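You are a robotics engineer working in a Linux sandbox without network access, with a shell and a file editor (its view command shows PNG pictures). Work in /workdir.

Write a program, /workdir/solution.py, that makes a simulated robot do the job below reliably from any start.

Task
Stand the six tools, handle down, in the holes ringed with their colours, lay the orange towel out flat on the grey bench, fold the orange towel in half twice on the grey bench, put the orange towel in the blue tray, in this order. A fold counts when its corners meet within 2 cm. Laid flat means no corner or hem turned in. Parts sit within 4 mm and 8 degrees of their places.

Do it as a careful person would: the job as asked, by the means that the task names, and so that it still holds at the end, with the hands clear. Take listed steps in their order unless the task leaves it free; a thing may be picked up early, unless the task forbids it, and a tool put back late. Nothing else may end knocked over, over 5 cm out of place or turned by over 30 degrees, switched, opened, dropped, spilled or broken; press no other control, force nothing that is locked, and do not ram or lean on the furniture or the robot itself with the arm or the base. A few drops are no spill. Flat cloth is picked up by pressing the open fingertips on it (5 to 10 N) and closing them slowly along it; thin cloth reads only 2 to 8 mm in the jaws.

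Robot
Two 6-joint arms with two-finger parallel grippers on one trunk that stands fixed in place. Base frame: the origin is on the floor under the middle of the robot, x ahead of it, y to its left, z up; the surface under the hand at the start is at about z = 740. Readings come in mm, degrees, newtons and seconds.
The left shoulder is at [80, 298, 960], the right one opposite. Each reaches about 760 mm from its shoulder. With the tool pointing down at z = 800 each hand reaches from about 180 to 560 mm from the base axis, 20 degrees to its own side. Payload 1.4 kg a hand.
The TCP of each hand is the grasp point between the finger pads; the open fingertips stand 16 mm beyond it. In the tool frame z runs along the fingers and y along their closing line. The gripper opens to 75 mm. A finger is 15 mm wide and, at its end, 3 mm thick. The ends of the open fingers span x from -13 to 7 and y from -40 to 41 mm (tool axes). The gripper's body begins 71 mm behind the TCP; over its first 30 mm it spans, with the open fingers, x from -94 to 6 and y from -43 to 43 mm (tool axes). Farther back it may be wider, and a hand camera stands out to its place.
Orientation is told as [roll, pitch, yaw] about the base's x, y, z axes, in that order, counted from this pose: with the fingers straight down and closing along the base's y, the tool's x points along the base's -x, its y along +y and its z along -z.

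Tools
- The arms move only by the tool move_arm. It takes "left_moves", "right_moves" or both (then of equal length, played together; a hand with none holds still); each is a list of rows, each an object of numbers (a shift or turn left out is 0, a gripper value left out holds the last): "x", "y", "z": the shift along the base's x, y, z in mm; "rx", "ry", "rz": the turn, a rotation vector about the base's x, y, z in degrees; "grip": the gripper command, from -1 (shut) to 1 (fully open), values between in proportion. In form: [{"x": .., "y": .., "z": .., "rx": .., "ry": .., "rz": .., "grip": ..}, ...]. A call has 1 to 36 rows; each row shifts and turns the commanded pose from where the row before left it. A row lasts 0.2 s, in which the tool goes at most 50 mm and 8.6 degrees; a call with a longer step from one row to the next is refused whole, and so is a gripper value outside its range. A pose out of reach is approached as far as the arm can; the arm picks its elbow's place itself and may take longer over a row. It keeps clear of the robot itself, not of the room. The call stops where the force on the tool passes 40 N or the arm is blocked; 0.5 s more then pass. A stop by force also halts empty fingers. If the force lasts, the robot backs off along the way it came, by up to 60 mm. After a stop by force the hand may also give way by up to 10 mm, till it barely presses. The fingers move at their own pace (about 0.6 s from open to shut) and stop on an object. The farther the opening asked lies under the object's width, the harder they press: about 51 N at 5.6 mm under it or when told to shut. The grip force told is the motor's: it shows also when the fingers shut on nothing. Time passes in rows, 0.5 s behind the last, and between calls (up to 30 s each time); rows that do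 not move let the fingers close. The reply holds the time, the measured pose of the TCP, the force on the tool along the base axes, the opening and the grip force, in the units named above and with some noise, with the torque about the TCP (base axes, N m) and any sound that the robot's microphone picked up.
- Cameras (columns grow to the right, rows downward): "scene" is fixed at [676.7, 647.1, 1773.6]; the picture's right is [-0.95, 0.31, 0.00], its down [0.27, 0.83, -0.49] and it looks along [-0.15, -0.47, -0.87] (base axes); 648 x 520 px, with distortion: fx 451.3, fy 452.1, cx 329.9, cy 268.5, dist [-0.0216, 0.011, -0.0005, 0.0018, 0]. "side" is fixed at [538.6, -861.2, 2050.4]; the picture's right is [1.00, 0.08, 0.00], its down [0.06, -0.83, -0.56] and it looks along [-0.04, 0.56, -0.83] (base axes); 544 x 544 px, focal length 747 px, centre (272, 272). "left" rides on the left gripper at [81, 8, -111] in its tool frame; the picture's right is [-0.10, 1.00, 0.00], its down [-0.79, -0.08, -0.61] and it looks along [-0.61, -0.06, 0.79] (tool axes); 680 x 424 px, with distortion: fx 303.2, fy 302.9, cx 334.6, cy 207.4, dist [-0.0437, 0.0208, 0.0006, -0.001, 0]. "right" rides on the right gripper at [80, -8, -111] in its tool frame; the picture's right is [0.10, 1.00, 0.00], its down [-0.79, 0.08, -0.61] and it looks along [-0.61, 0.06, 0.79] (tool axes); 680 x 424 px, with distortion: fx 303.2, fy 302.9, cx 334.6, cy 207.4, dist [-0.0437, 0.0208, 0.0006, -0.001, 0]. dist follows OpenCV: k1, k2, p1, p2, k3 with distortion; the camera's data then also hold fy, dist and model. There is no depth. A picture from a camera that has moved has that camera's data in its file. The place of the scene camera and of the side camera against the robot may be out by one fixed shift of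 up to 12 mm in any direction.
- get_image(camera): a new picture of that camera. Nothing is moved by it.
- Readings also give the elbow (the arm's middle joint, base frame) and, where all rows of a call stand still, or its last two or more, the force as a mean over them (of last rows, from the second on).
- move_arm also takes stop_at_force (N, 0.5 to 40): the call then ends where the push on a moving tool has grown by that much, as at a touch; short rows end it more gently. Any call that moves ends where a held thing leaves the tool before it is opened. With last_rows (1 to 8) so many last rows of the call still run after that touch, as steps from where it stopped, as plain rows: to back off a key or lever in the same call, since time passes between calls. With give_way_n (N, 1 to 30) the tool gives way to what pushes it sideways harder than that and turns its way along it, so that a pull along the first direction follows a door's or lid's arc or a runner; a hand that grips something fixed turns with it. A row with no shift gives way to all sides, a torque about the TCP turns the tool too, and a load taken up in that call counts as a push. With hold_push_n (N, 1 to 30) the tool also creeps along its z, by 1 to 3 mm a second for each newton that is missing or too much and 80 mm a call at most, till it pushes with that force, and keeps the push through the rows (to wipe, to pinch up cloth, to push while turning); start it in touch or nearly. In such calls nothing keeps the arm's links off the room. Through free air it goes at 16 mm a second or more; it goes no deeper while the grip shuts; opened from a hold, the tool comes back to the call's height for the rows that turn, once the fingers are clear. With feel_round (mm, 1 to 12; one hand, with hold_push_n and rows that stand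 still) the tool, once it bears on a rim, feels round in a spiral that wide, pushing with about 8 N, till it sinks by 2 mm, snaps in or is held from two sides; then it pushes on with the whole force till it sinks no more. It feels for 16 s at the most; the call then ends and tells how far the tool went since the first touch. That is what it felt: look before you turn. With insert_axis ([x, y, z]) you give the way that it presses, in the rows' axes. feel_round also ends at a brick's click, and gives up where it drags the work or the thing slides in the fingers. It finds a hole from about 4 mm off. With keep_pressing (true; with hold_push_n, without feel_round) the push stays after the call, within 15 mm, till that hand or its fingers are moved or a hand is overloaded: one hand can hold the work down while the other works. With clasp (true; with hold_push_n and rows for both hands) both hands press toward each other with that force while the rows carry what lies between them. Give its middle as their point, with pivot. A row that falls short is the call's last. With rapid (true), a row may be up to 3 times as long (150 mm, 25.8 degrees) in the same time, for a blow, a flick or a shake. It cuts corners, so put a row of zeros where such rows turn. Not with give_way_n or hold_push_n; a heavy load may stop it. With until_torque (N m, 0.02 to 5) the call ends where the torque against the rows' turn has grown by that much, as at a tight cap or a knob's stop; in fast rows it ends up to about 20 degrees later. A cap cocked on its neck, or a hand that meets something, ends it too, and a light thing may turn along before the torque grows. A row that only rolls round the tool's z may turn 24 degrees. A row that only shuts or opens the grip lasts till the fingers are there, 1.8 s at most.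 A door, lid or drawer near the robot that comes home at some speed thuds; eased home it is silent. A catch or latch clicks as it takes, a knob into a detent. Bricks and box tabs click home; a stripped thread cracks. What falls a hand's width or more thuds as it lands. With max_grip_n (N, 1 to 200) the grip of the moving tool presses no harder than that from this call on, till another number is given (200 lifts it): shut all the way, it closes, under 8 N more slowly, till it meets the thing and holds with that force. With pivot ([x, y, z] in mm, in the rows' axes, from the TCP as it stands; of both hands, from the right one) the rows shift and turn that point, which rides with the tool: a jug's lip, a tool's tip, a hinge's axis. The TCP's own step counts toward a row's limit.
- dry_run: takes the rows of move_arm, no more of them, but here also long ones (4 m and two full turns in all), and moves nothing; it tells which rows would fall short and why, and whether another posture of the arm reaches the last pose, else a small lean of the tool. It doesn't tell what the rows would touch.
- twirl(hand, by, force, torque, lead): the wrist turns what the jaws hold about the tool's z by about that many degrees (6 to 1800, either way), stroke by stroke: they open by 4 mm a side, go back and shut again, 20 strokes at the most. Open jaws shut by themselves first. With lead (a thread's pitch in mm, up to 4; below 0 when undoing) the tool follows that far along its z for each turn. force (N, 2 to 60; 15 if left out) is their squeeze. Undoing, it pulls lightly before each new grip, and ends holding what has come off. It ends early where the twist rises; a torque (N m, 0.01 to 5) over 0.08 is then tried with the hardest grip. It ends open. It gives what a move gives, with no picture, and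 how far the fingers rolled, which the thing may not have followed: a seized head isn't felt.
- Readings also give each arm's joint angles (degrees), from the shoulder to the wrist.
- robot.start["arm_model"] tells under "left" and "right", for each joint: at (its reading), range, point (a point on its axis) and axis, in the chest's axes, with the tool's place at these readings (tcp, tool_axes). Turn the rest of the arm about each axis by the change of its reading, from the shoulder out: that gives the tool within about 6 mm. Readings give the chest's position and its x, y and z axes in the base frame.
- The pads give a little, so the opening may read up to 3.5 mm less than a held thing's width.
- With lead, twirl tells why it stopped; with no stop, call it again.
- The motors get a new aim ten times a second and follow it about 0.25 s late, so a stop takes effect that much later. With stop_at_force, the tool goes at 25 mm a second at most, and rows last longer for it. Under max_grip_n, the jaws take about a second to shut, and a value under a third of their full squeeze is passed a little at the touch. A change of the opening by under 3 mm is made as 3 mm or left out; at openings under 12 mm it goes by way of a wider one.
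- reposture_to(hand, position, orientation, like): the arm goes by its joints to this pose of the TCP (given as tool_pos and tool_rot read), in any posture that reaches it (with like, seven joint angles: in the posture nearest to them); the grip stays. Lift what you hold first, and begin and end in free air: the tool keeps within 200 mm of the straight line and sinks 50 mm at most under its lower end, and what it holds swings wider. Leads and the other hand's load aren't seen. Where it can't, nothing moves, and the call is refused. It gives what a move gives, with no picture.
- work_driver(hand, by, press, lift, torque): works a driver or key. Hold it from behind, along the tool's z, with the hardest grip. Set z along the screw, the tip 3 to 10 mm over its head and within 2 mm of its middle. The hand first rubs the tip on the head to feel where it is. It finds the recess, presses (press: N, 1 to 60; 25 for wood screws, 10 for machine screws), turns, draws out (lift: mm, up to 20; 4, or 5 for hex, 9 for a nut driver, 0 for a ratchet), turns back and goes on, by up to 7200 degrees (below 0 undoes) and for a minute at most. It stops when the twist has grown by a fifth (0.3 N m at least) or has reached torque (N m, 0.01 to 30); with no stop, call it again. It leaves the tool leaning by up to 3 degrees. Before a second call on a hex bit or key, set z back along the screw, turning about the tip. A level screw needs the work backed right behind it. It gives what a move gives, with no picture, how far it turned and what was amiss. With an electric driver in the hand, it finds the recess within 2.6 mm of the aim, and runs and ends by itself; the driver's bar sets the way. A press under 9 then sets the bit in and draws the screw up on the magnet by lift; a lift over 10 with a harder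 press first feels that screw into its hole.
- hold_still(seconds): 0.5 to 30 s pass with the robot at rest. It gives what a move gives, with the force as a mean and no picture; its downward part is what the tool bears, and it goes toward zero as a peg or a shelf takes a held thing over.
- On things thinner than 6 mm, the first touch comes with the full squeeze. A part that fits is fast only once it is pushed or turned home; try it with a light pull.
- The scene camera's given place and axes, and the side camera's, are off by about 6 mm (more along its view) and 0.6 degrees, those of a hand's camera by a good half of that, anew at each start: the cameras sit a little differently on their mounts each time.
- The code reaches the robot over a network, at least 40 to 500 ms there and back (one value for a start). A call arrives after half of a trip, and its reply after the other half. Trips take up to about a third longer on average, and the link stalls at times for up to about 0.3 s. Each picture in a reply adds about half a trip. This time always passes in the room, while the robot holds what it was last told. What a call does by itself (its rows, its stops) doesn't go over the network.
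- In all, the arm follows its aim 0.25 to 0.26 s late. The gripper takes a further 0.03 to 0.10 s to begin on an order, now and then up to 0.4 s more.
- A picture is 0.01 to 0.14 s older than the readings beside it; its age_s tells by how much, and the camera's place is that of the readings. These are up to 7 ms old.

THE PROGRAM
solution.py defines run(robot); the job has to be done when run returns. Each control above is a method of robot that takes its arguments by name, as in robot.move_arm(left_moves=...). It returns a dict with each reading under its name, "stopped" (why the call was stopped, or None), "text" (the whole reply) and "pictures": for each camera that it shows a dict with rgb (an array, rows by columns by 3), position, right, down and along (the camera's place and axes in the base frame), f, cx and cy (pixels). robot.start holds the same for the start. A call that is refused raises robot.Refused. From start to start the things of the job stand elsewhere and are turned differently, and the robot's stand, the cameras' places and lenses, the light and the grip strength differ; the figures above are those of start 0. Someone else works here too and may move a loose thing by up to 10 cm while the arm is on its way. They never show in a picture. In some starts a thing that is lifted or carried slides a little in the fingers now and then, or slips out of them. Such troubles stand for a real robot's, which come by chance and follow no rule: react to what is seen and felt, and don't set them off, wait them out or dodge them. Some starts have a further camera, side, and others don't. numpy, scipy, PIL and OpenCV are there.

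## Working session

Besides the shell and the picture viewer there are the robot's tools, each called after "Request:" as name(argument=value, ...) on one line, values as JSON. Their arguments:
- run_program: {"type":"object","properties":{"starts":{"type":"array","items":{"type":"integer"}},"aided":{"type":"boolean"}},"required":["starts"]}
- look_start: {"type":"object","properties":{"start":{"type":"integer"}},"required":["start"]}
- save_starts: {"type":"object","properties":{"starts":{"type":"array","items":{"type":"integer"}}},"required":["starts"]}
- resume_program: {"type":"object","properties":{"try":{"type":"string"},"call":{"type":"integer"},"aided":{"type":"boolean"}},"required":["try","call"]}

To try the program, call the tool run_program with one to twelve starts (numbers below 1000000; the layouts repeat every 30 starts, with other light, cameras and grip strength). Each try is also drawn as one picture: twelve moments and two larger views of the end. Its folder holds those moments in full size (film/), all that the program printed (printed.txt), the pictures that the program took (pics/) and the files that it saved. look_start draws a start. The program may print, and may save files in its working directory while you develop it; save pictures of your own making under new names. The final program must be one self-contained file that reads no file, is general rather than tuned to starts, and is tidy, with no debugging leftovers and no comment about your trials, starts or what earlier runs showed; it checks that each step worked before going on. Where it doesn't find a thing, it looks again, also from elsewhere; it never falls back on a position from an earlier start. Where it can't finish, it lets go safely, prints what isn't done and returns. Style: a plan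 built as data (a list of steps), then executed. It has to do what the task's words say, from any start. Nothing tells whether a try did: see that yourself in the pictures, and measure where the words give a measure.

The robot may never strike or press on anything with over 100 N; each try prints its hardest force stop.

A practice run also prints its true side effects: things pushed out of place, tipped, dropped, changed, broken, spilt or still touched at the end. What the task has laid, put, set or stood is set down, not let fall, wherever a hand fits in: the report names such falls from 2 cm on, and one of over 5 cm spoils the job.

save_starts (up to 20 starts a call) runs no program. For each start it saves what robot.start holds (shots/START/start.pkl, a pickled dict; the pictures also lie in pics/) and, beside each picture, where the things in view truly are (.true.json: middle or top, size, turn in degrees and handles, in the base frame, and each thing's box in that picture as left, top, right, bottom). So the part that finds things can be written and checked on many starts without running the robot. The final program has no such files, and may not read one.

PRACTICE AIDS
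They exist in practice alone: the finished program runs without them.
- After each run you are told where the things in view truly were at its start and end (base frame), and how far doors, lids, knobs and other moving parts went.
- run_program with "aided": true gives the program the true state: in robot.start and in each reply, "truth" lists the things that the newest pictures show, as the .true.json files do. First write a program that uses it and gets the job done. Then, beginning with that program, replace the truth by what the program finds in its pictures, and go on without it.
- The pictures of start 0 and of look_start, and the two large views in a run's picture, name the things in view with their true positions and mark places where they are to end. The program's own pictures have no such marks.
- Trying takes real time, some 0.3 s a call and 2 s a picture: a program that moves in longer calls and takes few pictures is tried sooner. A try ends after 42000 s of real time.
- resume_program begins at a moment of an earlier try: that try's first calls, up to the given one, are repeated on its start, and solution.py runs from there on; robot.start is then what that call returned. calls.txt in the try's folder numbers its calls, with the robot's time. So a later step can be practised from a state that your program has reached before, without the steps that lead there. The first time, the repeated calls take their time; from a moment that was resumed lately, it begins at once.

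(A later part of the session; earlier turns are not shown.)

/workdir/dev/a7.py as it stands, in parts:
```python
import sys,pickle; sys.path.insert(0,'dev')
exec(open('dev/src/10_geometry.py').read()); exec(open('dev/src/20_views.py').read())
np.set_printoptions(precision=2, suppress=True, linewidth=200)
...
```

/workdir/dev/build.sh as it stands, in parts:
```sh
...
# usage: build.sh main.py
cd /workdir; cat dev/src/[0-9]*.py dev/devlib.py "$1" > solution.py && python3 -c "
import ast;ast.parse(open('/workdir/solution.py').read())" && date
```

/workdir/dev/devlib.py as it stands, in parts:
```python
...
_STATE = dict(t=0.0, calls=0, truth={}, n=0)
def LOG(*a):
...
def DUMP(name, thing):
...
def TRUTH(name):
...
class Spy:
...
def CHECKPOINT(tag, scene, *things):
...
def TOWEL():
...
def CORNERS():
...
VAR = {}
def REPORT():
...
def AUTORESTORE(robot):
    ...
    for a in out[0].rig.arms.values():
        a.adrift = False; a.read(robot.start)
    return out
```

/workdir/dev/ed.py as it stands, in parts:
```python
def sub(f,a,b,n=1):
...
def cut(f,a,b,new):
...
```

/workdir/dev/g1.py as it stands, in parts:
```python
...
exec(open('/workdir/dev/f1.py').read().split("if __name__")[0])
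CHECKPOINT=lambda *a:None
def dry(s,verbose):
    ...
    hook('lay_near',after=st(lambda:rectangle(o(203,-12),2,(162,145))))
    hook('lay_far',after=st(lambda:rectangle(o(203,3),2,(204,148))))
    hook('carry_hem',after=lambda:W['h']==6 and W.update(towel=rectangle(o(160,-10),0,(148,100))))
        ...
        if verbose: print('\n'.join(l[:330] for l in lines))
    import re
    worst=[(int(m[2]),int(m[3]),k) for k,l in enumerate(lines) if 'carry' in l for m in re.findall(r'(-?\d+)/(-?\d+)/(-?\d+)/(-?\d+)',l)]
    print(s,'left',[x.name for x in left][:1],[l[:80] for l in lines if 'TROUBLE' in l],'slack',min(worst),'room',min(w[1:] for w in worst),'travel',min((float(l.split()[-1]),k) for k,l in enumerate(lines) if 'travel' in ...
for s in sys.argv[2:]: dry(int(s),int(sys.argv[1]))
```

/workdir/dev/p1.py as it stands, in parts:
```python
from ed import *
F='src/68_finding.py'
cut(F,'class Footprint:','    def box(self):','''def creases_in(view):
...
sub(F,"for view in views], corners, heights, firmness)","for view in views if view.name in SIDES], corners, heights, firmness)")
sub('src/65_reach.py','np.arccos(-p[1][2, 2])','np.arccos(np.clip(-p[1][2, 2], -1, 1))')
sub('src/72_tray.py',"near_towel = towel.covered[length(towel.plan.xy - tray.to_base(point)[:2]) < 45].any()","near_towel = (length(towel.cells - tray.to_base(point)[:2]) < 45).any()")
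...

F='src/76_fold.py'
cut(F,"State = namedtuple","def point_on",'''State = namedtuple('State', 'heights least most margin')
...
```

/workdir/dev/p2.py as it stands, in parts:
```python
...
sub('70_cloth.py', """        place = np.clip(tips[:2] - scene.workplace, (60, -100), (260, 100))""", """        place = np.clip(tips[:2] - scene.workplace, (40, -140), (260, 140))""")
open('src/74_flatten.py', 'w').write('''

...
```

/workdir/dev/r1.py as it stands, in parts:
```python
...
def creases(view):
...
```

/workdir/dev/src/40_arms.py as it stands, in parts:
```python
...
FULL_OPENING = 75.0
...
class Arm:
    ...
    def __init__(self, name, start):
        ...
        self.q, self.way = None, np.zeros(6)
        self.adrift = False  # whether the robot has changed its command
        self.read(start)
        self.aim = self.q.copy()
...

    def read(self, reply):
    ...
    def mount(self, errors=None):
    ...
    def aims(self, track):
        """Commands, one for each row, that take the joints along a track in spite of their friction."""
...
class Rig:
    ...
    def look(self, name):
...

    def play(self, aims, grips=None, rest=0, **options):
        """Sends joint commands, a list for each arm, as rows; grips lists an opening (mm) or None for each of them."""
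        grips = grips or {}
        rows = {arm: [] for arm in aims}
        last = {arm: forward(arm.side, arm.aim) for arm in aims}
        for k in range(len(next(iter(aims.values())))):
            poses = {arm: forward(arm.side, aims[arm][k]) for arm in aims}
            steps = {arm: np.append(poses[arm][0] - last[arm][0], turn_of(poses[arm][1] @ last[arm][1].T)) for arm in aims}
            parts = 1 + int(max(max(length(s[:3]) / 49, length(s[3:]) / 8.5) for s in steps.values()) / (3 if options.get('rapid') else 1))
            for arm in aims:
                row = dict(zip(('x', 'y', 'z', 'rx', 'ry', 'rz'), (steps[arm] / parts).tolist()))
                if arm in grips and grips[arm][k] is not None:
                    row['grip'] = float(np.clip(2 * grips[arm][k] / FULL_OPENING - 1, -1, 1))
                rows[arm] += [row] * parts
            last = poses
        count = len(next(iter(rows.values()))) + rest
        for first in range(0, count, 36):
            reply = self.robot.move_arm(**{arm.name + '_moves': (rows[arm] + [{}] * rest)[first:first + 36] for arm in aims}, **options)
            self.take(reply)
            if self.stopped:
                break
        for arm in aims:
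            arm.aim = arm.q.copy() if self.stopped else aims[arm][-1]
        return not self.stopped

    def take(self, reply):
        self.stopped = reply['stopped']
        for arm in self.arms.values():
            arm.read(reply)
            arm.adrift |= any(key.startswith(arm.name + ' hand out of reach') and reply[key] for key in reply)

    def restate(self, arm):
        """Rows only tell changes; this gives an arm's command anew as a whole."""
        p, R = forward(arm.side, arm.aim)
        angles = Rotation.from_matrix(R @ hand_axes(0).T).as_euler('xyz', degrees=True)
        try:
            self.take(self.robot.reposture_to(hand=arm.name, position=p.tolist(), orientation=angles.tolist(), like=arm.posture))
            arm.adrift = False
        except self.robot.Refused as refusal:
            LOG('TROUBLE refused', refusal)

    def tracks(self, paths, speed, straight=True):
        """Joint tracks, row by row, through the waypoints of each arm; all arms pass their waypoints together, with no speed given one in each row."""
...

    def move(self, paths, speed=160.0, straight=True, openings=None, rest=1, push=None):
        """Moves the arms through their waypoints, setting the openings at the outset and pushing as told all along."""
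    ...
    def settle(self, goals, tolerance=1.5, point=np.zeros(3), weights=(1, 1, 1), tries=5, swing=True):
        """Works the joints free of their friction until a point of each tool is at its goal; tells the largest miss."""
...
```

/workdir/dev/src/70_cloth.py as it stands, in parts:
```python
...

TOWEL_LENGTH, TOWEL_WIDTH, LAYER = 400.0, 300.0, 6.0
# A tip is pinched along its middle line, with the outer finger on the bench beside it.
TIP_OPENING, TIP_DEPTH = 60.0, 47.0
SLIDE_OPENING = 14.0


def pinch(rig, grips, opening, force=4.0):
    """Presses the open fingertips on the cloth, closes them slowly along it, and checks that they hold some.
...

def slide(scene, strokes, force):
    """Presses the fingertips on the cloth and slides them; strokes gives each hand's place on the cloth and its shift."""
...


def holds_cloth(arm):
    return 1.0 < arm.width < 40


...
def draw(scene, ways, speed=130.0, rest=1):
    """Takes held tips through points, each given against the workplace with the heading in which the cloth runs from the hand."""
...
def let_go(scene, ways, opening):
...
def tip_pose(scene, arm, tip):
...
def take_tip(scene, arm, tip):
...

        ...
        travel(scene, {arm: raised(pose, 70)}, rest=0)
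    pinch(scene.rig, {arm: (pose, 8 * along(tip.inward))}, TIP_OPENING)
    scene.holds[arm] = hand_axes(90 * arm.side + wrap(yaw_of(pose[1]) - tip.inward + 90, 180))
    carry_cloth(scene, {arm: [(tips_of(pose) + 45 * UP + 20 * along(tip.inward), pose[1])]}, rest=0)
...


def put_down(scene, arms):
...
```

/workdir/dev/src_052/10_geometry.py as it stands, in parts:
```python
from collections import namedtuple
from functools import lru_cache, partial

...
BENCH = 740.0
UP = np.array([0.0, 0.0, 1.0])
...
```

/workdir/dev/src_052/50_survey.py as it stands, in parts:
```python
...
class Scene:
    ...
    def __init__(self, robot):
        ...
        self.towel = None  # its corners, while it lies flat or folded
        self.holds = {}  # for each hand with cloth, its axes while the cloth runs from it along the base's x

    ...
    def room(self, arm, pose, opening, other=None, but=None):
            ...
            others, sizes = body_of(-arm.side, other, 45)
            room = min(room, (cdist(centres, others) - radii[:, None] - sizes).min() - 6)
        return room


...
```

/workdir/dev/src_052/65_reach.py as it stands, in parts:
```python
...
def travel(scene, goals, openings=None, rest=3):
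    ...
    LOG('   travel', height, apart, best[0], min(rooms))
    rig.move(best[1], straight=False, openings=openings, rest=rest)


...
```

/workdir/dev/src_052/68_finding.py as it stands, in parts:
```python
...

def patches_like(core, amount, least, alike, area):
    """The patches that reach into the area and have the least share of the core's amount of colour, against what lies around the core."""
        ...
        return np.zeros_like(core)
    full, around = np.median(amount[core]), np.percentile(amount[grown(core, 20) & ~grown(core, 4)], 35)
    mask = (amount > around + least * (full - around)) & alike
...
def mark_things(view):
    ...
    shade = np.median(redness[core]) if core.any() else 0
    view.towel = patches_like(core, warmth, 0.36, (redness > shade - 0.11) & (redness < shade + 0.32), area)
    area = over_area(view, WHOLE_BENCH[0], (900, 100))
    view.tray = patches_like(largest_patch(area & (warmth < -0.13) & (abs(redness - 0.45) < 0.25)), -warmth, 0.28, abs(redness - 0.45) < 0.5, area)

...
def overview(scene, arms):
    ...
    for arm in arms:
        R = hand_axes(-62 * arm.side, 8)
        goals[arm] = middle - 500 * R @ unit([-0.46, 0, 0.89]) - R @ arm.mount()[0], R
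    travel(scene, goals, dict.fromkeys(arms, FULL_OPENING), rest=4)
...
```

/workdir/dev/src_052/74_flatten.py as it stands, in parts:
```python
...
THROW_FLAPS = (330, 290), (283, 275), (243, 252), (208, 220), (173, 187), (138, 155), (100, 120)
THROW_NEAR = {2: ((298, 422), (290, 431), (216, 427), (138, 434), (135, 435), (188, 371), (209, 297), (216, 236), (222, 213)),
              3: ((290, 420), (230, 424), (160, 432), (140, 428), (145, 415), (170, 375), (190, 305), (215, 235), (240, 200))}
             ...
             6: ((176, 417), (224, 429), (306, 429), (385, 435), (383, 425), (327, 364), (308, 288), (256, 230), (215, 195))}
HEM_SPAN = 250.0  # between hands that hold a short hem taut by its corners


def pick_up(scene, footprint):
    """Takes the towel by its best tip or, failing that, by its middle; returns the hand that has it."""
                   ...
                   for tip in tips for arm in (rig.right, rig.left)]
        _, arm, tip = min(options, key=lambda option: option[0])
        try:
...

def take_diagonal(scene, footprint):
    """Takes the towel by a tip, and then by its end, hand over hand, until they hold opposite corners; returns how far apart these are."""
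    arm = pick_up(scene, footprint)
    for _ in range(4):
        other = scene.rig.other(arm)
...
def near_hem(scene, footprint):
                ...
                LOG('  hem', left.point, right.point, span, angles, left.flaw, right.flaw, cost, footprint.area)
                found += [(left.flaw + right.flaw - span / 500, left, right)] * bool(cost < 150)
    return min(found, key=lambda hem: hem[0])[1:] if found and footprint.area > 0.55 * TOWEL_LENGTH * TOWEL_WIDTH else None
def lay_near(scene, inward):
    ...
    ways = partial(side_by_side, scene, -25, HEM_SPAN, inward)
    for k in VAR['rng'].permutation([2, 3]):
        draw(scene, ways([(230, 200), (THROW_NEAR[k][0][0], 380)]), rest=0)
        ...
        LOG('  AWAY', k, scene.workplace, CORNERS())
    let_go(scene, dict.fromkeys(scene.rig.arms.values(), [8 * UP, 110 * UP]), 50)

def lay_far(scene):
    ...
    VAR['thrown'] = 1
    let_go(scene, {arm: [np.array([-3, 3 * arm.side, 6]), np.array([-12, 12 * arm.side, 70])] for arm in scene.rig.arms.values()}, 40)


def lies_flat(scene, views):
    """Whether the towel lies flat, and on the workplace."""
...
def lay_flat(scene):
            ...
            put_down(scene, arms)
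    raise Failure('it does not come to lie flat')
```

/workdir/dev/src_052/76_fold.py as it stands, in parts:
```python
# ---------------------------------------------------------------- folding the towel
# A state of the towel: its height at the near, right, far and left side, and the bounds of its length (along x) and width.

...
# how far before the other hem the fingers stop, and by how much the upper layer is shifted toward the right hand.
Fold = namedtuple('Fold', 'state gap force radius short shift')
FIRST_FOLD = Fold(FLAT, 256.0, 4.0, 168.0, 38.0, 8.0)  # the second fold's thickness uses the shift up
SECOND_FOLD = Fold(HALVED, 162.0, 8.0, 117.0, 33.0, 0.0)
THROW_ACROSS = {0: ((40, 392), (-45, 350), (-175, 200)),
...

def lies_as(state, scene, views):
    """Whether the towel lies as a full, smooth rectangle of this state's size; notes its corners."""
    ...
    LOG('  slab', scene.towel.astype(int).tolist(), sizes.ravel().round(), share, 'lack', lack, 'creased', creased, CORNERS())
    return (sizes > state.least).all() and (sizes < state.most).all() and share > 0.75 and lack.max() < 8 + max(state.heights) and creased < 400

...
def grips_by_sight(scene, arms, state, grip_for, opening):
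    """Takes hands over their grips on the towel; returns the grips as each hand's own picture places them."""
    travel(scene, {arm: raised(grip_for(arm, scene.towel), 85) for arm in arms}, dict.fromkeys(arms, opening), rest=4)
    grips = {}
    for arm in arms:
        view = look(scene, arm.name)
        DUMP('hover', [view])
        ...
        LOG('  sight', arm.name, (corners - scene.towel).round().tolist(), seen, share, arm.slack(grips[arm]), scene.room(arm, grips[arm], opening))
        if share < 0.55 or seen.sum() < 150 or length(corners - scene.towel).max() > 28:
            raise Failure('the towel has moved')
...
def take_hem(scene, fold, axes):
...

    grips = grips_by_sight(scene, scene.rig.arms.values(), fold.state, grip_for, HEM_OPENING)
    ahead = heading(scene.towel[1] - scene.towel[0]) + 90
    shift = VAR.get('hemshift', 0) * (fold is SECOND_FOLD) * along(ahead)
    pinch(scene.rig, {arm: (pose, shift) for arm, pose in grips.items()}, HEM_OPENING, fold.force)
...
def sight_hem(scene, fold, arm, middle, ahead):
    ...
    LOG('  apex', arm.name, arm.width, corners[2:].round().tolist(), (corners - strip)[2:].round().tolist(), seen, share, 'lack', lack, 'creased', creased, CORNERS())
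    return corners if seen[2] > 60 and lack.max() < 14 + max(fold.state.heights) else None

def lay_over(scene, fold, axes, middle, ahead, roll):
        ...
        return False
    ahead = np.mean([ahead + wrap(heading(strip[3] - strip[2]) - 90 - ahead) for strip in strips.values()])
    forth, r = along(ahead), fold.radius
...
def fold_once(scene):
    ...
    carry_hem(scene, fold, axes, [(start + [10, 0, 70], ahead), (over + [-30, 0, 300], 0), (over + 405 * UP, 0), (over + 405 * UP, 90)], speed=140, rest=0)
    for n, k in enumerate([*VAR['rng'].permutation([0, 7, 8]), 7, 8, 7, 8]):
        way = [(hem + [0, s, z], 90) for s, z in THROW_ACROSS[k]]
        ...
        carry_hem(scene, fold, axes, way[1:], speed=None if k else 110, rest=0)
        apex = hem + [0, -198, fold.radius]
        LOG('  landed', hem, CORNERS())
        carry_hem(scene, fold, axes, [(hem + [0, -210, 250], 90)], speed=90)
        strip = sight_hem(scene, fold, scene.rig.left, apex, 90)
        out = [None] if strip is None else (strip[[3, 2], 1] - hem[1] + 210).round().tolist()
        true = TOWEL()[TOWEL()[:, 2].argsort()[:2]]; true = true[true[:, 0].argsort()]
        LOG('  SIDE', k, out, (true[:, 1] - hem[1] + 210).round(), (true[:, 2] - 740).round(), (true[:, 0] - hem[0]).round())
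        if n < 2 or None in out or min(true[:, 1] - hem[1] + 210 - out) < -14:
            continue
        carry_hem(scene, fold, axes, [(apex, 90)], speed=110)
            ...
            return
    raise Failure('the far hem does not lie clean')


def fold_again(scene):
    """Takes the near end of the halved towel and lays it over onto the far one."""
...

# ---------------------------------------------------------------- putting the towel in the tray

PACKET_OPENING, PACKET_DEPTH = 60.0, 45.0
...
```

View /workdir/dev/m.png

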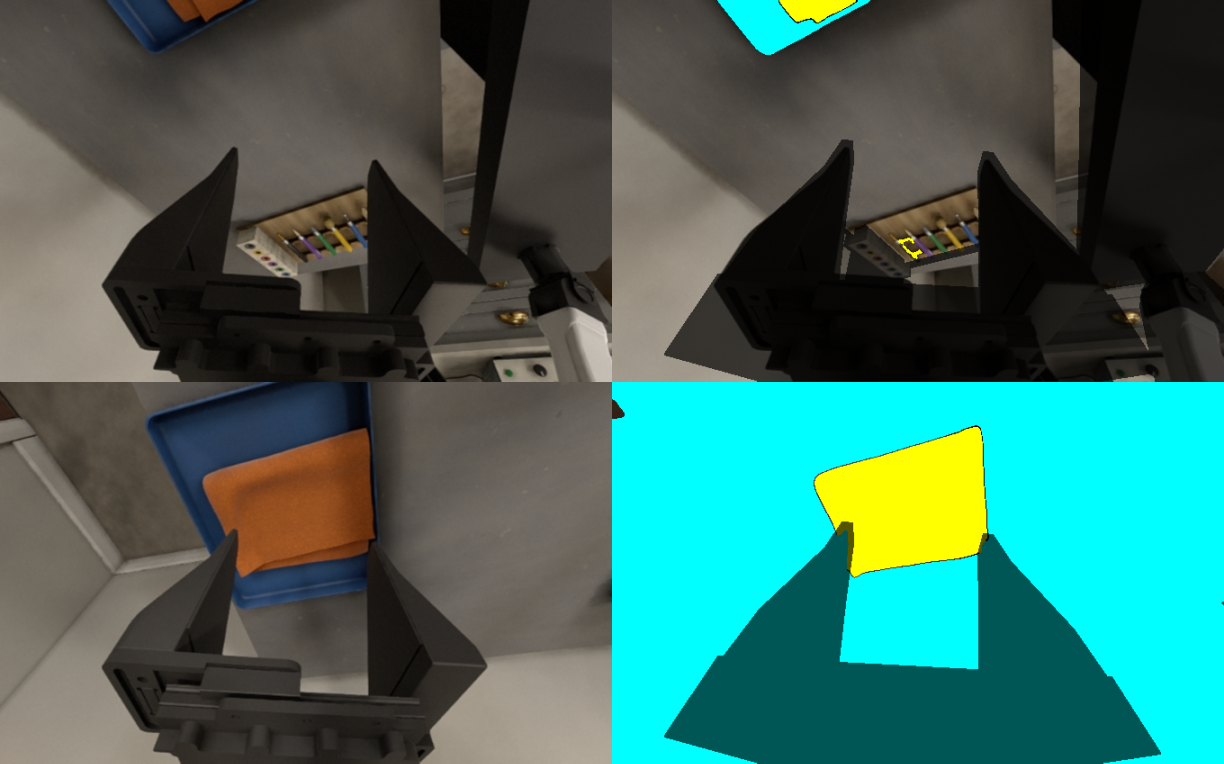

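```bash
cd /workdir/dev; cp -r src src_056pre; cat > /tmp/e.py <<'E'
from ed import *
f='src/10_geometry.py'
sub(f,"from collections import namedtuple\n","import re\nfrom collections import namedtuple\n")
f='src/40_arms.py'
sub(f,"        self.adrift = False  # whether the robot has changed its command\n","")
cut(f,"    def play(self","    def tracks(",'''    def play(self, aims, grips=None, rest=0, **options):
        """Sends joint commands, a list for each arm, as rows; grips lists an opening (mm) or None for each of them.

        Commands that the robot finds out of reach are left out."""
        grips, count = grips or {}, len(next(iter(aims.values())))
        rows, owners = {arm: [] for arm in aims}, []
        last = {arm: forward(arm.side, arm.aim) for arm in aims}
        for k in range(count):
            poses = {arm: forward(arm.side, aims[arm][k]) for arm in aims}
            steps = {arm: np.append(poses[arm][0] - last[arm][0], turn_of(poses[arm][1] @ last[arm][1].T)) for arm in aims}
            parts = 1 + int(max(max(length(s[:3]) / 49, length(s[3:]) / 8.5) for s in steps.values()) / (3 if options.get('rapid') else 1))
            for arm in aims:
                row = dict(zip(('x', 'y', 'z', 'rx', 'ry', 'rz'), (steps[arm] / parts).tolist()))
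                if arm in grips and grips[arm][k] is not None:
                    row['grip'] = float(np.clip(2 * grips[arm][k] / FULL_OPENING - 1, -1, 1))
                rows[arm] += [row] * parts
            last, owners = poses, owners + [k] * parts
        for first in range(0, len(owners) + rest, 36):
            reply = self.robot.move_arm(**{arm.name + '_moves': (rows[arm] + [{}] * rest)[first:first + 36] for arm in aims}, **options)
            self.take(reply)
            short = [int(number) for key in reply if 'out of reach' in key for number in re.findall(r'\\d+', str(reply[key]))[:1]]
            if self.stopped or short:
                break
        for arm in aims:
            arm.aim = arm.q.copy() if self.stopped or short else aims[arm][-1]
        if short and not self.stopped:
            for arm in aims:
                self.restate(arm)
            k = owners[min(first + min(short), len(owners)) - 1] + 2
            if k < count:
                return self.play({arm: aims[arm][k:] for arm in aims}, {arm: grips[arm][k:] for arm in grips}, rest, **options)
        return not self.stopped

    def take(self, reply):
        self.stopped = reply['stopped']
        for arm in self.arms.values():
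            arm.read(reply)

    def restate(self, arm):
        """Rows only tell changes; this gives an arm's command anew as a whole."""
        p, R = forward(arm.side, arm.aim)
        angles = Rotation.from_matrix(R @ hand_axes(0).T).as_euler('xyz', degrees=True)
        try:
            self.take(self.robot.reposture_to(hand=arm.name, position=p.tolist(), orientation=angles.tolist(), like=arm.posture))
        except self.robot.Refused as refusal:
            print('The %s arm keeps its command: %s' % (arm.name, refusal))
            LOG('TROUBLE refused', refusal)

''')
f='src/50_survey.py'
sub(f,'''            room = min(room, (cdist(centres, others) - radii[:, None] - sizes).min() - 6)
''','''            apart = cdist(centres, others) - radii[:, None] - sizes
            room = min(room, apart.min() - 6, apart[1:4].min() - 20, apart[:, 1:4].min() - 20)
''')
f='src/65_reach.py'
sub(f,'''    rig.move(best[1], straight=False, openings=openings, rest=rest)
''','''    if not rig.move(best[1], straight=False, openings=openings, rest=rest) or rest and any(length(arm.pose[0] - goal[0]) > 70 for arm, goal in goals.items()):
        raise Failure('an arm does not get through')
''')
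f='src/68_finding.py'
sub(f,"np.median(amount[core]), np.percentile(amount[grown(core, 20) & ~grown(core, 4)], 35)","np.median(amount[core]), max(np.percentile(amount[grown(core, 20) & ~grown(core, 4)], 35), floor)")
sub(f,"def patches_like(core, amount, least, alike, area):","def patches_like(core, amount, least, floor, alike, area):")
sub(f,"patches_like(core, warmth, 0.36,","patches_like(core, warmth, 0.36, -0.03,")
sub(f,"-warmth, 0.28,","-warmth, 0.28, -0.08,")
sub(f,'''        R = hand_axes(-62 * arm.side, 8)
        goals[arm] = middle - 500 * R @ unit([-0.46, 0, 0.89]) - R @ arm.mount()[0], R''','''        R = hand_axes(-62 * arm.side, 3)
        goals[arm] = middle - 500 * R @ unit([-0.54, 0, 0.84]) - R @ arm.mount()[0], R''')
f='src/70_cloth.py'
sub(f,"TOWEL_LENGTH, TOWEL_WIDTH, LAYER = 400.0, 300.0, 6.0","TOWEL_LENGTH, TOWEL_WIDTH, LAYER = 408.0, 298.0, 6.0")
sub(f,"SLIDE_OPENING = 14.0\n","SLIDE_REACH = 612.0\n")
cut(f,"def slide(","def holds_cloth",'''def slide(scene, strokes, force=1.5):
    """Presses the shut fingertips lightly on the cloth and slides them; strokes gives each hand's place on the cloth and its shift."""
    rig, poses = scene.rig, {}
    for arm, (point, shift) in strokes.items():
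        farthest = max((point, point + shift), key=lambda p: length(p - arm_base(arm.side)))
        other = poses.get(rig.other(arm), None if len(strokes) > 1 else rig.other(arm).pose)
        poses[arm] = tips_at(point, free_pose(scene, arm, farthest, hand_axes(heading(point - arm_base(arm.side)) - 35 * arm.side), 0, other)[1])
    travel(scene, {arm: raised(pose, 32) for arm, pose in poses.items()}, dict.fromkeys(poses, 0), rest=2)
    rig.settle({arm: raised(pose, 24) for arm, pose in poses.items()}, 3.0, 16 * UP, (1, 1, 0.3), tries=2)
    rig.move({arm: [raised(pose, -2)] for arm, pose in poses.items()}, speed=45, rest=3, push=-force * UP)
    LOG('  pressed', force, *[x for arm, pose in poses.items() for x in (arm.name[0], tips_of(arm.pose) - tips_of(pose), arm.force)], CORNERS())
    goals = {arm: tips_of(arm.pose) + shift for arm, (_, shift) in strokes.items()}
    leads = dict.fromkeys(goals, np.zeros(3))
    for _ in range(6):
        rig.move({arm: [tips_at(goal + leads[arm], poses[arm][1])] for arm, goal in goals.items()}, speed=45, rest=2, push=-force * UP)
        misses = {arm: at_height(goal - tips_of(arm.pose), 0) for arm, goal in goals.items()}
        LOG('  slid', *[x for arm in goals for x in (strokes[arm][1][:2], 'miss', goals[arm] - tips_of(arm.pose), arm.force)], CORNERS())
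        misses = {arm: miss for arm, miss in misses.items() if miss @ unit(strokes[arm][1]) > 1.5 + 0.05 * length(strokes[arm][1])}
        if not misses:
            break
        leads.update({arm: leads[arm] + miss * min(1.2, 9 / length(miss)) for arm, miss in misses.items()})
    rig.move({arm: [raised(arm.pose, 45)] for arm in poses}, speed=80, rest=0)


''')
sub(f,'''    pinch(scene.rig, {arm: (pose, 8 * along(tip.inward))}, TIP_OPENING)
''','''    pinch(scene.rig, {arm: (pose, 8 * along(tip.inward))}, TIP_OPENING, 2.5 if tip.flaw == SHAPELESS else 4.0)
''')
f='src/74_flatten.py'
cut(f,"THROW_NEAR = {","HEM_SPAN",'''THROW_NEAR = (298, 422), (290, 431), (216, 427), (138, 434), (135, 435), (188, 371), (209, 297), (216, 236), (222, 213)
THROW_FAR = (180, 420), (235, 426), (320, 432), (375, 430), (375, 420), (345, 385), (310, 315), (275, 245), (230, 195), (195, 170)
''')
cut(f,"def pick_up(","        _, arm, tip = min(",'''def pick_up(scene, footprint, layered):
    """Takes the towel by a tip or, if it is layered or that fails, by its upper layer; returns the hand that has it."""
    rig, middle = scene.rig, at_height(footprint.cells.mean(0), BENCH)
    ends = [footprint.end_toward(a) for a in range(0, 360, 45)] + footprint.tips()
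    within = [Tip(end.point + 50 * along(end.inward), end.inward, SHAPELESS) for end in ends]
    for tips in [ends] * (not layered) + [within, [Tip(middle, a, SHAPELESS) for a in range(0, 360, 90)]]:
        options = [(tip_pose(scene, arm, tip)[0] + 400 * tip.flaw - 0.6 * length(tip.point - middle) + 60 * (arm is rig.left), arm, tip)
                   for tip in tips for arm in (rig.right, rig.left)]
''')
sub(f,"def take_diagonal(scene, footprint):","def take_diagonal(scene, footprint, layered):")
sub(f,'''    arm = pick_up(scene, footprint)
    for _ in range(4):''','''    arm = pick_up(scene, footprint, layered)
    for _ in range(3):''')
sub(f,"found += [(left.flaw + right.flaw - span / 500, left, right)]","found += [(left.flaw + right.flaw + (abs(span - 292) + abs(angles - 45).sum()) / 100, left, right)]")
cut(f,"    for k in VAR['rng'].permutation([2, 3]):","    let_go(scene, dict.fromkeys(scene.rig.arms.values(), [8",'''    draw(scene, ways([(230, 200), (THROW_NEAR[0][0], 380)]), rest=0)
    throw(scene, ways, THROW_NEAR)
    draw(scene, ways([(335, 190), (335, 35)]))
    LOG('  AWAY', 2, scene.workplace, CORNERS())
''')
cut(f,"    for n, k in enumerate([*VAR","    let_go(scene, {arm: [np.array([-3",'''    draw(scene, ways([(171, 200), (THROW_FAR[0][0], 380)]), rest=0)
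    throw(scene, ways, THROW_FAR)
    draw(scene, side_by_side(scene, -4, HEM_SPAN, 45, [(EDGE_INSET + 55, 45), (EDGE_INSET, 10)]), speed=90, rest=2)
    LOG('  TOWARD', 3, scene.workplace, CORNERS())
''')
cut(f,"def lies_flat(","    raise Failure('it does not come",'''def smooth(scene):
    """Strokes that end of the spread towel outward which is farther from where it should lie."""
    rig, corners = scene.rig, scene.towel
    shifts = rectangle(scene.workplace + [TOWEL_LENGTH / 2 - 2, 0], 0, (TOWEL_LENGTH / 2 + 8, TOWEL_WIDTH / 2 + 2)) - corners
    shifts[:, 0] = [min(shifts[0, 0], -3), min(shifts[1, 0], -3), max(shifts[2, 0], 3), max(shifts[3, 0], 3)]
    strokes = {}
    for arm, k in zip((rig.left, rig.right), max(([0, 1], [3, 2]), key=lambda end: length(shifts[end]).max())):
        inward, across = unit(corners[3 - k] - corners[k]), unit(corners[k ^ 1] - corners[k])
        points, shift = corners[k] + 35 * across + np.outer(np.arange(40, 200, 5), inward), shifts[k] * min(1, 65 / length(shifts[k]))
        point = points[(length(points + shift - arm_base(arm.side)[:2]) < SLIDE_REACH).argmax()]
        strokes[arm] = at_height(point, BENCH + LAYER), at_height(shift, 0)
    LOG('  SMOOTH', 'near' if k == 1 else 'far', *[x for s in strokes.values() for x in (s[0][:2], s[1][:2])], CORNERS())
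    slide(scene, strokes)


def lies_flat(scene, views):
    """Whether the towel lies flat, and on the workplace."""
    return lies_as(FLAT, scene, views) and length(scene.towel[:2].mean(0) - scene.workplace) < 35 and abs(frame_yaw(scene.towel)) < 6


def lay_flat(scene):
    """Spreads the towel out on the workplace, whatever state it is in.

    A spread towel is smoothed and a near hem is thrown out; if that does not do, the towel is turned end for end, and at last taken up anew."""
    arms, hems, strokes = list(scene.rig.arms.values()), 0, 0
    for _ in range(30):
        views = make_room(scene)
        if lies_flat(scene, views):
            return
        LOG('UNFLAT', REPORT())
        if _STATE['t'] > VAR.get('until', 1e9): break
        footprint = towel_footprint(views)
        strokes = strokes + 1 if strokes < 4 and lies_as(SPREAD, scene, views) and length(scene.towel[:2].mean(0) - scene.workplace) < 90 else 0
        try:
            if strokes:
                smooth(scene)
                continue
            hem = near_hem(scene, footprint) if hems < 7 else None
            hems = hems + 1 if hem else 0
            if not hem:
                scene.pickups += 1
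                layered = scene.pickups % 3 != 1 and footprint.area < 0.62 * TOWEL_LENGTH * TOWEL_WIDTH
                trade_corner(scene, take_diagonal(scene, footprint, layered))
                lay_near(scene, 160)
            elif all([take_tip(scene, arm, tip) for arm, tip in zip(arms, hem)]) and hems % 4:
                lay_far(scene)
            else:
                lay_near(scene, 20)
        except Failure as failure:
            print('Taking the towel up again: %s.' % failure)
            LOG('TROUBLE', failure, CORNERS())
            put_down(scene, arms)
''')
f='src/50_survey.py'
sub(f,"        self.holds = {}","        self.pickups = 0  # how often it was taken up as a heap\n        self.holds = {}")
f='src/76_fold.py'
cut(f,"# A state of the towel","def lies_as",'''# A state of the towel: its height at the near, right, far and left side, the bounds of its length (along x) and width,
# how far a corner may be missing, and how far from its outline it may have creases.

State = namedtuple('State', 'heights least most lack margin')
SPREAD = State((LAYER,) * 4, (345, 270), (430, 315), 20, 200)
FLAT = State((LAYER,) * 4, (398, 285), (430, 312), 14, 0)
HALVED = State((12, 16, 12, 12), (285, 190), (325, 222), 24, 65)
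QUARTERED = State((22, 26, 22, 22), (132, 185), (168, 225), 34, 60)

HEM_OPENING, HEM_DEPTH = 54.0, 42.0
# A fold: the state before it, how far apart the hands take the hem, how hard they press and how far they go along with the pinch,
# the length that is laid over, how far before the other hem the fingers stop, and by how much the upper layer is shifted toward the right hand.
Fold = namedtuple('Fold', 'state gap force follow radius short shift')
FIRST_FOLD = Fold(FLAT, 256.0, 4.0, 0.0, 168.0, 38.0, 8.0)  # the second fold's thickness uses the shift up
SECOND_FOLD = Fold(HALVED, 162.0, 8.0, 18.0, 117.0, 33.0, 0.0)
LAY_ACROSS = (40, 392), (-45, 350), (-175, 200)  # how far to the left and how high the hands are as the towel's free half comes down


''')
sub(f,"share > 0.75 and lack.max() < 8 + max(state.heights) and creased < 400","share > 0.68 and lack.max() < state.lack and creased < 400")
sub(f,'''    travel(scene, {arm: raised(grip_for(arm, scene.towel), 85) for arm in arms}, dict.fromkeys(arms, opening), rest=4)
    grips = {}
    for arm in arms:
''','''    grips = {arm: grip_for(arm, scene.towel) for arm in arms}
    travel(scene, {arm: raised(grip, 85) for arm, grip in grips.items()}, dict.fromkeys(arms, opening), rest=4)
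    for arm, planned in list(grips.items()):
''')
sub(f,"length(corners - scene.towel).max() > 28:","length(grips[arm][0] - planned[0]) > 25:")
sub(f,"shift = VAR.get('hemshift', 0) * (fold is SECOND_FOLD) * along(ahead)","shift = fold.follow * along(ahead)")
sub(f,"return corners if seen[2] > 60 and lack.max() < 14 + max(fold.state.heights) else None","return corners if seen[2] > 60 and lack.max() < 6 + fold.state.lack and (corners - middle[:2])[2:].dot(along(ahead)[:2]).min() > fold.least else None")
sub(f,"radius short shift')","radius least short shift')")
sub(f,"168.0, 38.0, 8.0)","168.0, 180.0, 38.0, 8.0)")
sub(f,"117.0, 33.0, 0.0)","117.0, 0.0, 33.0, 0.0)")
sub(f,"# the length that is laid over, how far","# the length that is laid over and the least that lies, how far")
cut(f,"    for n, k in enumerate([*VAR","    raise Failure('the far hem does not lie clean')\n\n\ndef fold_again",'''    apex = hem + [0, -198, fold.radius]
    for _ in range(5):
        carry_hem(scene, fold, axes, [(hem + [0, 0, 405], 90), (hem + [0, *LAY_ACROSS[0]], 90)], rest=8)
        carry_hem(scene, fold, axes, [(hem + [0, s, z], 90) for s, z in LAY_ACROSS[1:]] + [(apex, 90)], speed=110)
        LOG('  landed', hem, CORNERS())
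        if lay_over(scene, fold, axes, apex, 90, 0):
            return
        carry_hem(scene, fold, axes, [(hem + [0, -120, 330], 90)], rest=0)
''')
sub(f,'''    ahead = np.mean([ahead + wrap(''','''    VAR['strips'] = {arm.name: strip for arm, strip in strips.items()}
    ahead = np.mean([ahead + wrap(''')
sub(f,'''    grips = grips_by_sight(scene, scene.rig.arms.values(), fold.state, grip_for, HEM_OPENING)
''','''    grips = grips_by_sight(scene, scene.rig.arms.values(), fold.state, grip_for, HEM_OPENING)
    if fold is FIRST_FOLD: ORDER()
''')
sub(f,'''# ---------------------------------------------------------------- putting the towel in the tray
''','''def close_view(scene, arm, target, yaw, tilt):
    """A view of the target from close by, in about this heading and tilted about so far from straight down."""
    options = [(abs(swerve) + 1.5 * steeper + 0.25 * distance, (target - distance * R @ unit([-0.4, 0, 0.92]) - R @ arm.mount()[0], R))
               for swerve in range(-30, 31, 10) for steeper in (0, 8, 16, 24) for distance in (225, 260, 300, 350)
               for R in [hand_axes(yaw + swerve, tilt - 23 - steeper)]]
    cost, pose = cheapest(scene, arm, options, FULL_OPENING, scene.rig.other(arm).pose)
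    LOG('  close', cost, yaw_of(pose[1]), pose[0] - target)
    travel(scene, {arm: pose}, {arm: FULL_OPENING}, rest=4)
    return look(scene, arm.name)


# ---------------------------------------------------------------- putting the towel in the tray
''')
f='devlib.py'
open(f,'a').write('''def ORDER():
    "truth indices: A1 (lower near), A2 (upper near), B1 (lower far), B2 (upper far) of the halved towel"
    if not TRUTH('orange towel'): return
    c = TOWEL(); o = c[:, 0].argsort(); held, free = o[:2], o[2:]
    held = held[np.argsort(-c[held, 1])]; free = free[np.argsort(-c[free, 1])]
    VAR['order'] = [free[0], held[0], free[1], held[1]]
def STACK():
    return TOWEL()[VAR['order']]
''')
sub(f,"a.adrift = False; a.read(robot.start)","a.read(robot.start)")
E
PYTHONPATH=. python3 /tmp/e.py; cat > t6.py <<'E'
def shots(scene, tag, aims):
    rig = scene.rig
    travel(scene, {rig.right: rest_pose(rig.right)}, rest=0)
    views = [close_view(scene, rig.left, *a) for a in aims]
    DUMP(tag, views); LOG('  SHOT', _STATE['n'], tag, scene.towel.round().tolist(), STACK().round(1).tolist())
    pickle.dump((scene.towel, STACK(), VAR.get('strips')), open('m%03d.pkl' % _STATE['n'], 'wb'))
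def flat_and_iron(scene):
    lay_flat(scene); rig = scene.rig
    c = TOWEL(); strokes = {}
    for arm, k in ((rig.left, 0), (rig.right, 1)):
        if c[length(c[:, :2] - scene.towel[k]).argmin(), 2] > 748:
            u = at_height(unit(unit(scene.towel[3 - k] - scene.towel[k]) + unit(scene.towel[k ^ 1] - scene.towel[k])), 0)
            strokes[arm] = (at_height(scene.towel[k], BENCH + 10) + 32 * u, -26 * u)
    if strokes:
        LOG('  IRON', CORNERS()); slide(scene, strokes, 0.5); rig.look('scene'); LOG('  IRONED', CORNERS())
def fold1(scene):
    fold_once(scene); rig = scene.rig; arms = [rig.left, rig.right]
    for n in range(4):
        views = overview(scene, arms); DUMP('halfover', views)
        if not lies_as(HALVED, scene, views): return
        c, s = scene.towel, STACK()
        errs = (s[[0, 2]] + [8, 0, 0] - s[[1, 3]]) * [1, 1, 0]
        LOG('  HALF', n, (s[[1, 3]] - s[[0, 2]]).round().tolist(), (s[2] - s[0]).round())
        mid = at_height((c[0] + c[3]) / 2, BENCH + 8)
        shots(scene, 'half', [(mid, -90, 48), (mid, -90, 28)] + [(at_height(c[0], BENCH + 8), -45, 40), (at_height(c[3], BENCH + 8), -100, 40)] * (n == 0))
        if length(errs).max() < 5 and n or n == 3: break
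        strokes = {}
        for arm, k, e in zip(arms, (0, 3), errs):
            if length(e) > 3.5:
                strokes[arm] = (at_height(c[k] + 45 * unit(c[3 - k] - c[k]) + (40 if e[1] > -4 else 100) * unit(c[k ^ 1] - c[k]), BENCH + 12), e)
        if not strokes: break
        slide(scene, strokes)
def fold2(scene):
    fold_again(scene); rig = scene.rig; arms = [rig.left, rig.right]
    for n in range(3):
        views = overview(scene, arms); DUMP('quartover', views)
        if not lies_as(QUARTERED, scene, views): return
        c, s = scene.towel, STACK()
        e = (s[2:].mean(0) - s[:2].mean(0)) * [1, 1, 0]
        LOG('  QUART', n, (s - s[2] * [1, 1, 0]).round().tolist(), cdist(s[:, :2], s[:, :2]).max())
        corner = at_height(c[3], BENCH + 12)
        shots(scene, 'quart', [(corner - [30, 0, 0], -90, 52), (corner - [20, 20, 0], -105, 28)])
        if length(e) < 5 or n == 2: break
        slide(scene, {rig.left: (at_height(c[3] + 40 * unit(c[2] - c[3]) + 40 * unit(c[0] - c[3]), BENCH + 24), e)})
def run(robot):
    robot = Spy(robot)
    scene = Scene(robot); rig = scene.rig
    survey(scene)
    scene.stand.filled = set(COLOURS); scene.board.lying = {}
    withdraw(rig)
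    CHECKPOINT('surveyed', scene)
    r = np.random.default_rng(int(abs(robot.start['left_tool_pos'][0] * 10 + robot.start['right_tool_pos'][1] * 1000)))
    VAR.update(until=520, rng=r, high=int(r.choice([105, 200])))
    LOG(VAR)
    plan = build_plan(scene)[6:]
    plan[:3] = [s._replace(action=a) for s, a in zip(plan, (flat_and_iron, fold1, fold2))]
    left = execute(scene, [Step('', lambda s: 0, None, 1)] + plan)
    LOG('LEFT', [s.name for s in left])
E
sed -i "s/hook('lay_far',after=st(lambda:rectangle(o(203,3),2,(204,148))))/hook('lay_far',after=st(lambda:rectangle(o(193,-13),-4,(190,148)))); hook('smooth',after=st(lambda:rectangle(o(203,3),2,(204,148))))/" g1.py
sed -i "s/^CHECKPOINT=lambda \*a:None/CHECKPOINT=ORDER=lambda *a:None/" g1.py; grep -n "def scene_of" -A14 f1.py; python3 g1.py 1 3 2>&1 | tail -90 | cut -c1-260
```

```text
3:def scene_of(s):
4-    class R:
5-        start=load(f'/workdir/shots/{s}/start.pkl')
6-        def get_image(self,camera): return {'pictures':{camera:self.start['pictures'][camera]}}
7-    sc=Scene(R()); d=things(s); b=d['tool board']
8-    pose=level_pose(b['centre'],b['yaw']+90)
9-    sc.board=Board(pose,dict(zip(COLOURS,range(6)))); sc.board.lying={}; sc.stand=Stand(pose,dict(zip(COLOURS,range(6)))); sc.stand.filled=set(COLOURS)
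10-    return sc,d
11-def tint(v):
12-    im=v.rgb[...,::-1].copy()
13-    im[v.free==0]=(im[v.free==0]*0.5+[60,0,60]).astype(np.uint8)
14-    for m,c in ((v.towel,(0,255,0)),(v.tray,(0,255,255))):
15-        cv2.drawContours(im,cv2.findContours(m.astype(np.uint8),cv2.RETR_LIST,1)[0],-1,c,1)
16-    return im
17-if __name__=='__main__':
  hem [288.  64. 740.] [ 292. -222.  740.] 286.03 [44.4 42.4] 0.8 0.02 0.0 95704.0
  hem [288.  64. 740.] [ 296. -216.  740.] 280.11 [43.6 44.8] 0.8 0.8 0.0 95704.0
   travel 70 0 61.3 79.3
  tip left [282.  70. 740.] -45.0 0.02 seen [280.  68. 740.] -41.43 0.04 | [] None
  low [-0.  0.  3.] [-0.9 -0.4  0.4]
  shut [-3.5  7.  -6.4] [-0.9 -0.4  0.4] 4 | [] None
   carry {'l': '48/0/30/77'}
   travel 70 0 66.09 84.09
  tip right [ 292. -222.  740.] 48.42 0.02 seen [ 292. -222.  740.] 48.71 0.04 | [] None
  low [0. 0. 3.] [ 0.3  0.  -0.1]
  shut [-2.3 -3.2 -3.6] [ 0.3  0.  -0.1] 4 | [] None
   carry {'r': '-41/0/44/68'}
   carry {'l': '59/0/25/54 70/0/7/49 70/15/12/80 70/32/17/110', 'r': '-55/0/33/54 -70/0/13/49 -70/15/14/80 -70/32/16/110'}
   carry {'l': '70/40/20/124', 'r': '-70/39/19/124'}
  hang 4 4 | [] None
   carry {'l': '70/39/15/116 70/56/26/120 70/64/27/120 70/56/9/116 70/48/19/112 70/32/18/96 70/15/8/74 70/7/14/63 70/0/10/49', 'r': '-70/40/16/116 -70/48/19/120 -70/55/20/120 -70/55/25/116 -70/48/32/112 -70/32/25/96 -70/15/16/74 -70/7/20/63 -70/0/17/49'}
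  thrown 0.0 10 [195. 121. 170.] [ 195. -129.  170.] | [] None
   carry {'l': '57/0/29/43 45/0/38/79 45/0/33/30', 'r': '-57/0/34/60 -45/0/48/67 -45/0/33/30'}
  TOWARD 3 [245.  -58.6] | [] None
   carry {'l': '45/0/33/66', 'r': '-45/0/35/66'}
   travel 70 0 37.68 55.68
   tray rs [ 563.9 -389.9] 0.07 [256. 136. 184. 352.] 1.0
workplace [245.  -58.6] 118.41 -269.74
  slab [[259, 89], [238, -205], [616, -231], [637, 62]] [379. 296. 380. 295.] 1.0 lack [1.1 0.  0.6 0.7] creased 0.0 | [] None
UNFLAT 
  slab [[259, 89], [238, -205], [616, -231], [637, 62]] [379. 296. 380. 295.] 1.0 lack [1.1 0.  0.6 0.7] creased 0.0 | [] None
  SMOOTH far [595.3  30.5] [21.3 29.8] [ 579.2 -194.1] [42.4 22.1] | [] None
   travel 70 50 0.0 -1.68
  pressed 1.5 l [ -6.3   3.2 -11. ] [-0.9 -0.4  0.4] r [-6.4 -0.9 -9. ] [ 0.3  0.  -0.1] | [] None
  slid [21.3 29.8] miss [ 6.5 -2.8  8.9] [-0.9 -0.4  0.4] [42.4 22.1] miss [6.5 1.1 7.9] [ 0.3  0.  -0.1] | [] None
  slid [21.3 29.8] miss [ 6.5 -2.8  8.9] [-0.9 -0.4  0.4] [42.4 22.1] miss [-1.3 -0.2  8.1] [ 0.3  0.  -0.1] | [] None
   travel 130 0 -0.78 -6.7
   tray rs [ 563.9 -389.9] 0.07 [256. 136. 184. 352.] 1.0
workplace [245.  -58.6] 118.41 -269.74
  slab [[239, 85], [249, -211], [656, -195], [646, 98]] [408. 297. 408. 294.] 1.0 lack [1.2 1.1 0.9 0.9] creased 0.0 | [] None
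   travel 70 0 111.07 129.07
  slab [[239, 85], [249, -211], [656, -195], [646, 98]] [408. 297. 408. 294.] 1.0 lack [1.2 1.1 0.9 0.9] creased 0.0 | [] None
DONE lay the towel flat 
STEP fold the towel in half
   travel 70 0 14.07 32.07
  sight left [[-0.0, 0.0], [-0.0, 1.0], [0.0, 0.0], [-1.0, 1.0]] [312. 272.  56. 256.] 1.0 46.52 27.7
  sight right [[-0.0, 0.0], [-0.0, 0.0], [-0.0, -0.0], [-0.0, -0.0]] [104. 336.   0.   0.] 1.0 16.23 29.6
  low [-0.  0.  3.] [-0.9 -0.4  0.4] [0. 0. 3.] [ 0.3  0.  -0.1]
  shut [-4.4  3.2 -4.3] [-0.9 -0.4  0.4] 4 [-6.6 -6.  -3.6] [ 0.3  0.  -0.1] 4 | [] None
   carry {'l': '-88/4/48/60 -88/4/29/66 -89/4/10/70 -90/19/12/113 -91/34/8/146 -60/41/17/67 -30/38/12/46 -1/37/13/59', 'r': '-88/8/20/60 -88/8/20/66 -89/8/15/70 -89/13/7/113 -87/35/15/146 -58/34/10/63 -29/42/18/35 -1/52/14/59'}
   carry {'l': '-1/33/6/62 -1/37/14/69 -1/36/16/73', 'r': '-1/60/33/54 -1/60/26/69 -1/60/21/72'}
   carry {'l': '-1/33/16/67 -1/29/16/39 0/22/18/15 0/22/29/13 -1/38/57/23', 'r': '-1/56/30/65 0/44/10/39 0/28/8/16 0/20/24/13 0/12/15/23'}
  landed [405.  10. 740.] | [] None
  apex left 4 [[552.0, 31.0], [261.0, 32.0]] [[0.0, 3.0], [3.0, 4.0]] [  8. 112.  80.   0.] 0.84 lack [1.1 1. ] creased 0.0 | [] None
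  apex right 4 [[553.0, 31.0], [261.0, 32.0]] [[1.0, -1.0], [4.0, 0.0]] [ 16. 112.  80.   0.] 0.82 lack [1.3 0.7] creased 0.0 | [] None
   carry {'l': '0/14/21/16 0/6/33/16 0/4/41/8', 'r': '0/20/29/16 0/20/35/16 0/20/25/8'}
  down [-0.  0. 16.] 4 [-0. -0. 16.] 4 | [] None
   carry {'l': '0/13/50/11 0/13/52/12', 'r': '0/28/35/11 0/28/23/12'}
   travel 70 50 39.26 57.26
  slab [[259, 7], [252, -186], [551, -197], [558, -4]] [299. 194. 299. 193.] 1.0 lack [1.1 1.  1.3 1.7] creased 0.0 | [] None
DONE fold the towel in half 
STEP fold the towel in half again
   travel 70 0 11.07 29.07
  sight left [[-0.0, 1.0], [0.0, 8.0], [0.0, 7.0], [1.0, 1.0]] [208. 256. 120. 216.] 1.0 48.99 32.4
  sight right [[-0.0, -1.0], [-0.0, -1.0], [-0.0, -1.0], [0.0, -0.0]] [224. 208. 104. 264.] 1.0 19.31 32.4
  low [-0.  0.  3.] [-0.9 -0.4  0.4] [-0. -0.  3.] [ 0.3  0.  -0.1]
  shut [-16.   21.3 -16.8] [-0.9 -0.4  0.4] 4 [-17.1 -10.1  -7.6] [ 0.3  0.  -0.1] 4 | [] None
   carry {'l': '-92/20/58/35 -92/21/50/35', 'r': '87/20/30/35 87/21/32/35'}
  apex left 4 [[452.0, -188.0], [458.0, -0.0]] [[-6.0, 4.0], [-7.0, -1.0]] [ 16. 112. 200.  48.] 0.63 lack [0.4 0.3] creased 0.0 | [] None
  apex right 4 [[452.0, -192.0], [458.0, -2.0]] [[-6.0, 1.0], [-8.0, -2.0]] [  8.   0. 200. 112.] 0.75 lack [0.5 0.3] creased 0.0 | [] None
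   carry {'l': '-91/20/45/32 -88/25/28/32 -88/25/23/32', 'r': '88/21/44/32 85/25/32/32 85/25/32/32'}
  down [-0.  0. 22.] 4 [ 0.  0. 22.] 4 | [] None
   carry {'l': '-90/27/28/11 -90/26/8/9', 'r': '85/25/22/40 85/25/9/40'}
   travel 70 0 0.0 9.17
  slab [[308, 4], [302, -190], [451, -194], [457, -1]] [150. 195. 150. 193.] 1.0 lack [0.3 0.3 0.2 0.8] creased 0.0 | [] None
DONE fold the towel in half again 
STEP put the towel in the tray
   tray rss [ 563.9 -389.8] 0.08 [280. 312. 280. 352.] 1.0
   travel 70 0 44.07 62.07
  sight right [[0.0, -0.0], [-0.0, 0.0], [-0.0, -1.0], [0.0, 0.0]] [  0. 152. 192. 168.] 1.0 50.61 33.85
  low [-0. -0.  3.] [ 0.3  0.  -0.1]
  shut [-14.8  -8.  -12. ] [ 0.3  0.  -0.1] 4 | [] None
   carry {'r': '-2/10/53/83 -2/10/47/109'}
   tray rss [ 563.8 -389.8] -0.02 [280. 384. 296. 320.] 0.99
  lifted 4 | [] None
   carry {'r': '-1/9/40/86 0/10/27/75 0/10/29/75 0/10/29/75 0/10/30/92 0/10/34/38 0/10/33/16'}
  in 4 [-40. -86.  16.] | [] None
   carry {'r': '0/9/17/86'}
   travel 70 0 68.01 86.01
   tray rs [ 563.8 -389.9] 0.08 [256. 128. 184. 344.] 1.0
   tray r [ 564.3 -390. ] 0.03 [176. 200. 256. 200.] 1.0
  in tray 29584 -25.97 [ 564.3 -390.   740. ] 0.0 | [] None
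DONE put the towel in the tray 
STEP put the tray back
3 left [] [] slack (6, 62, 113) room (8, 118) travel (-6.7, 99) 29Traceback (most recent call last):
  File "/tmp/e.py", line 261, in <module>
    sub(f,"a.adrift = False; a.read(robot.start)","a.read(robot.start)")
    ~~~^^^^^^^^^^^^^^^^^^^^^^^^^^^^^^^^^^^^^^^^^^^^^^^^^^^^^^^^^^^^^^^^^
  File "/workdir/dev/ed.py", line 3, in sub
    s=open(f).read(); assert a in s,(f,a); open(f,'w').write(s.replace(a,b) if n==0 else s.replace(a,b,n))
      ~~~~^^^
FileNotFoundError: [Errno 2] No such file or directory: '/workdir/dev/src/devlib.py'
```

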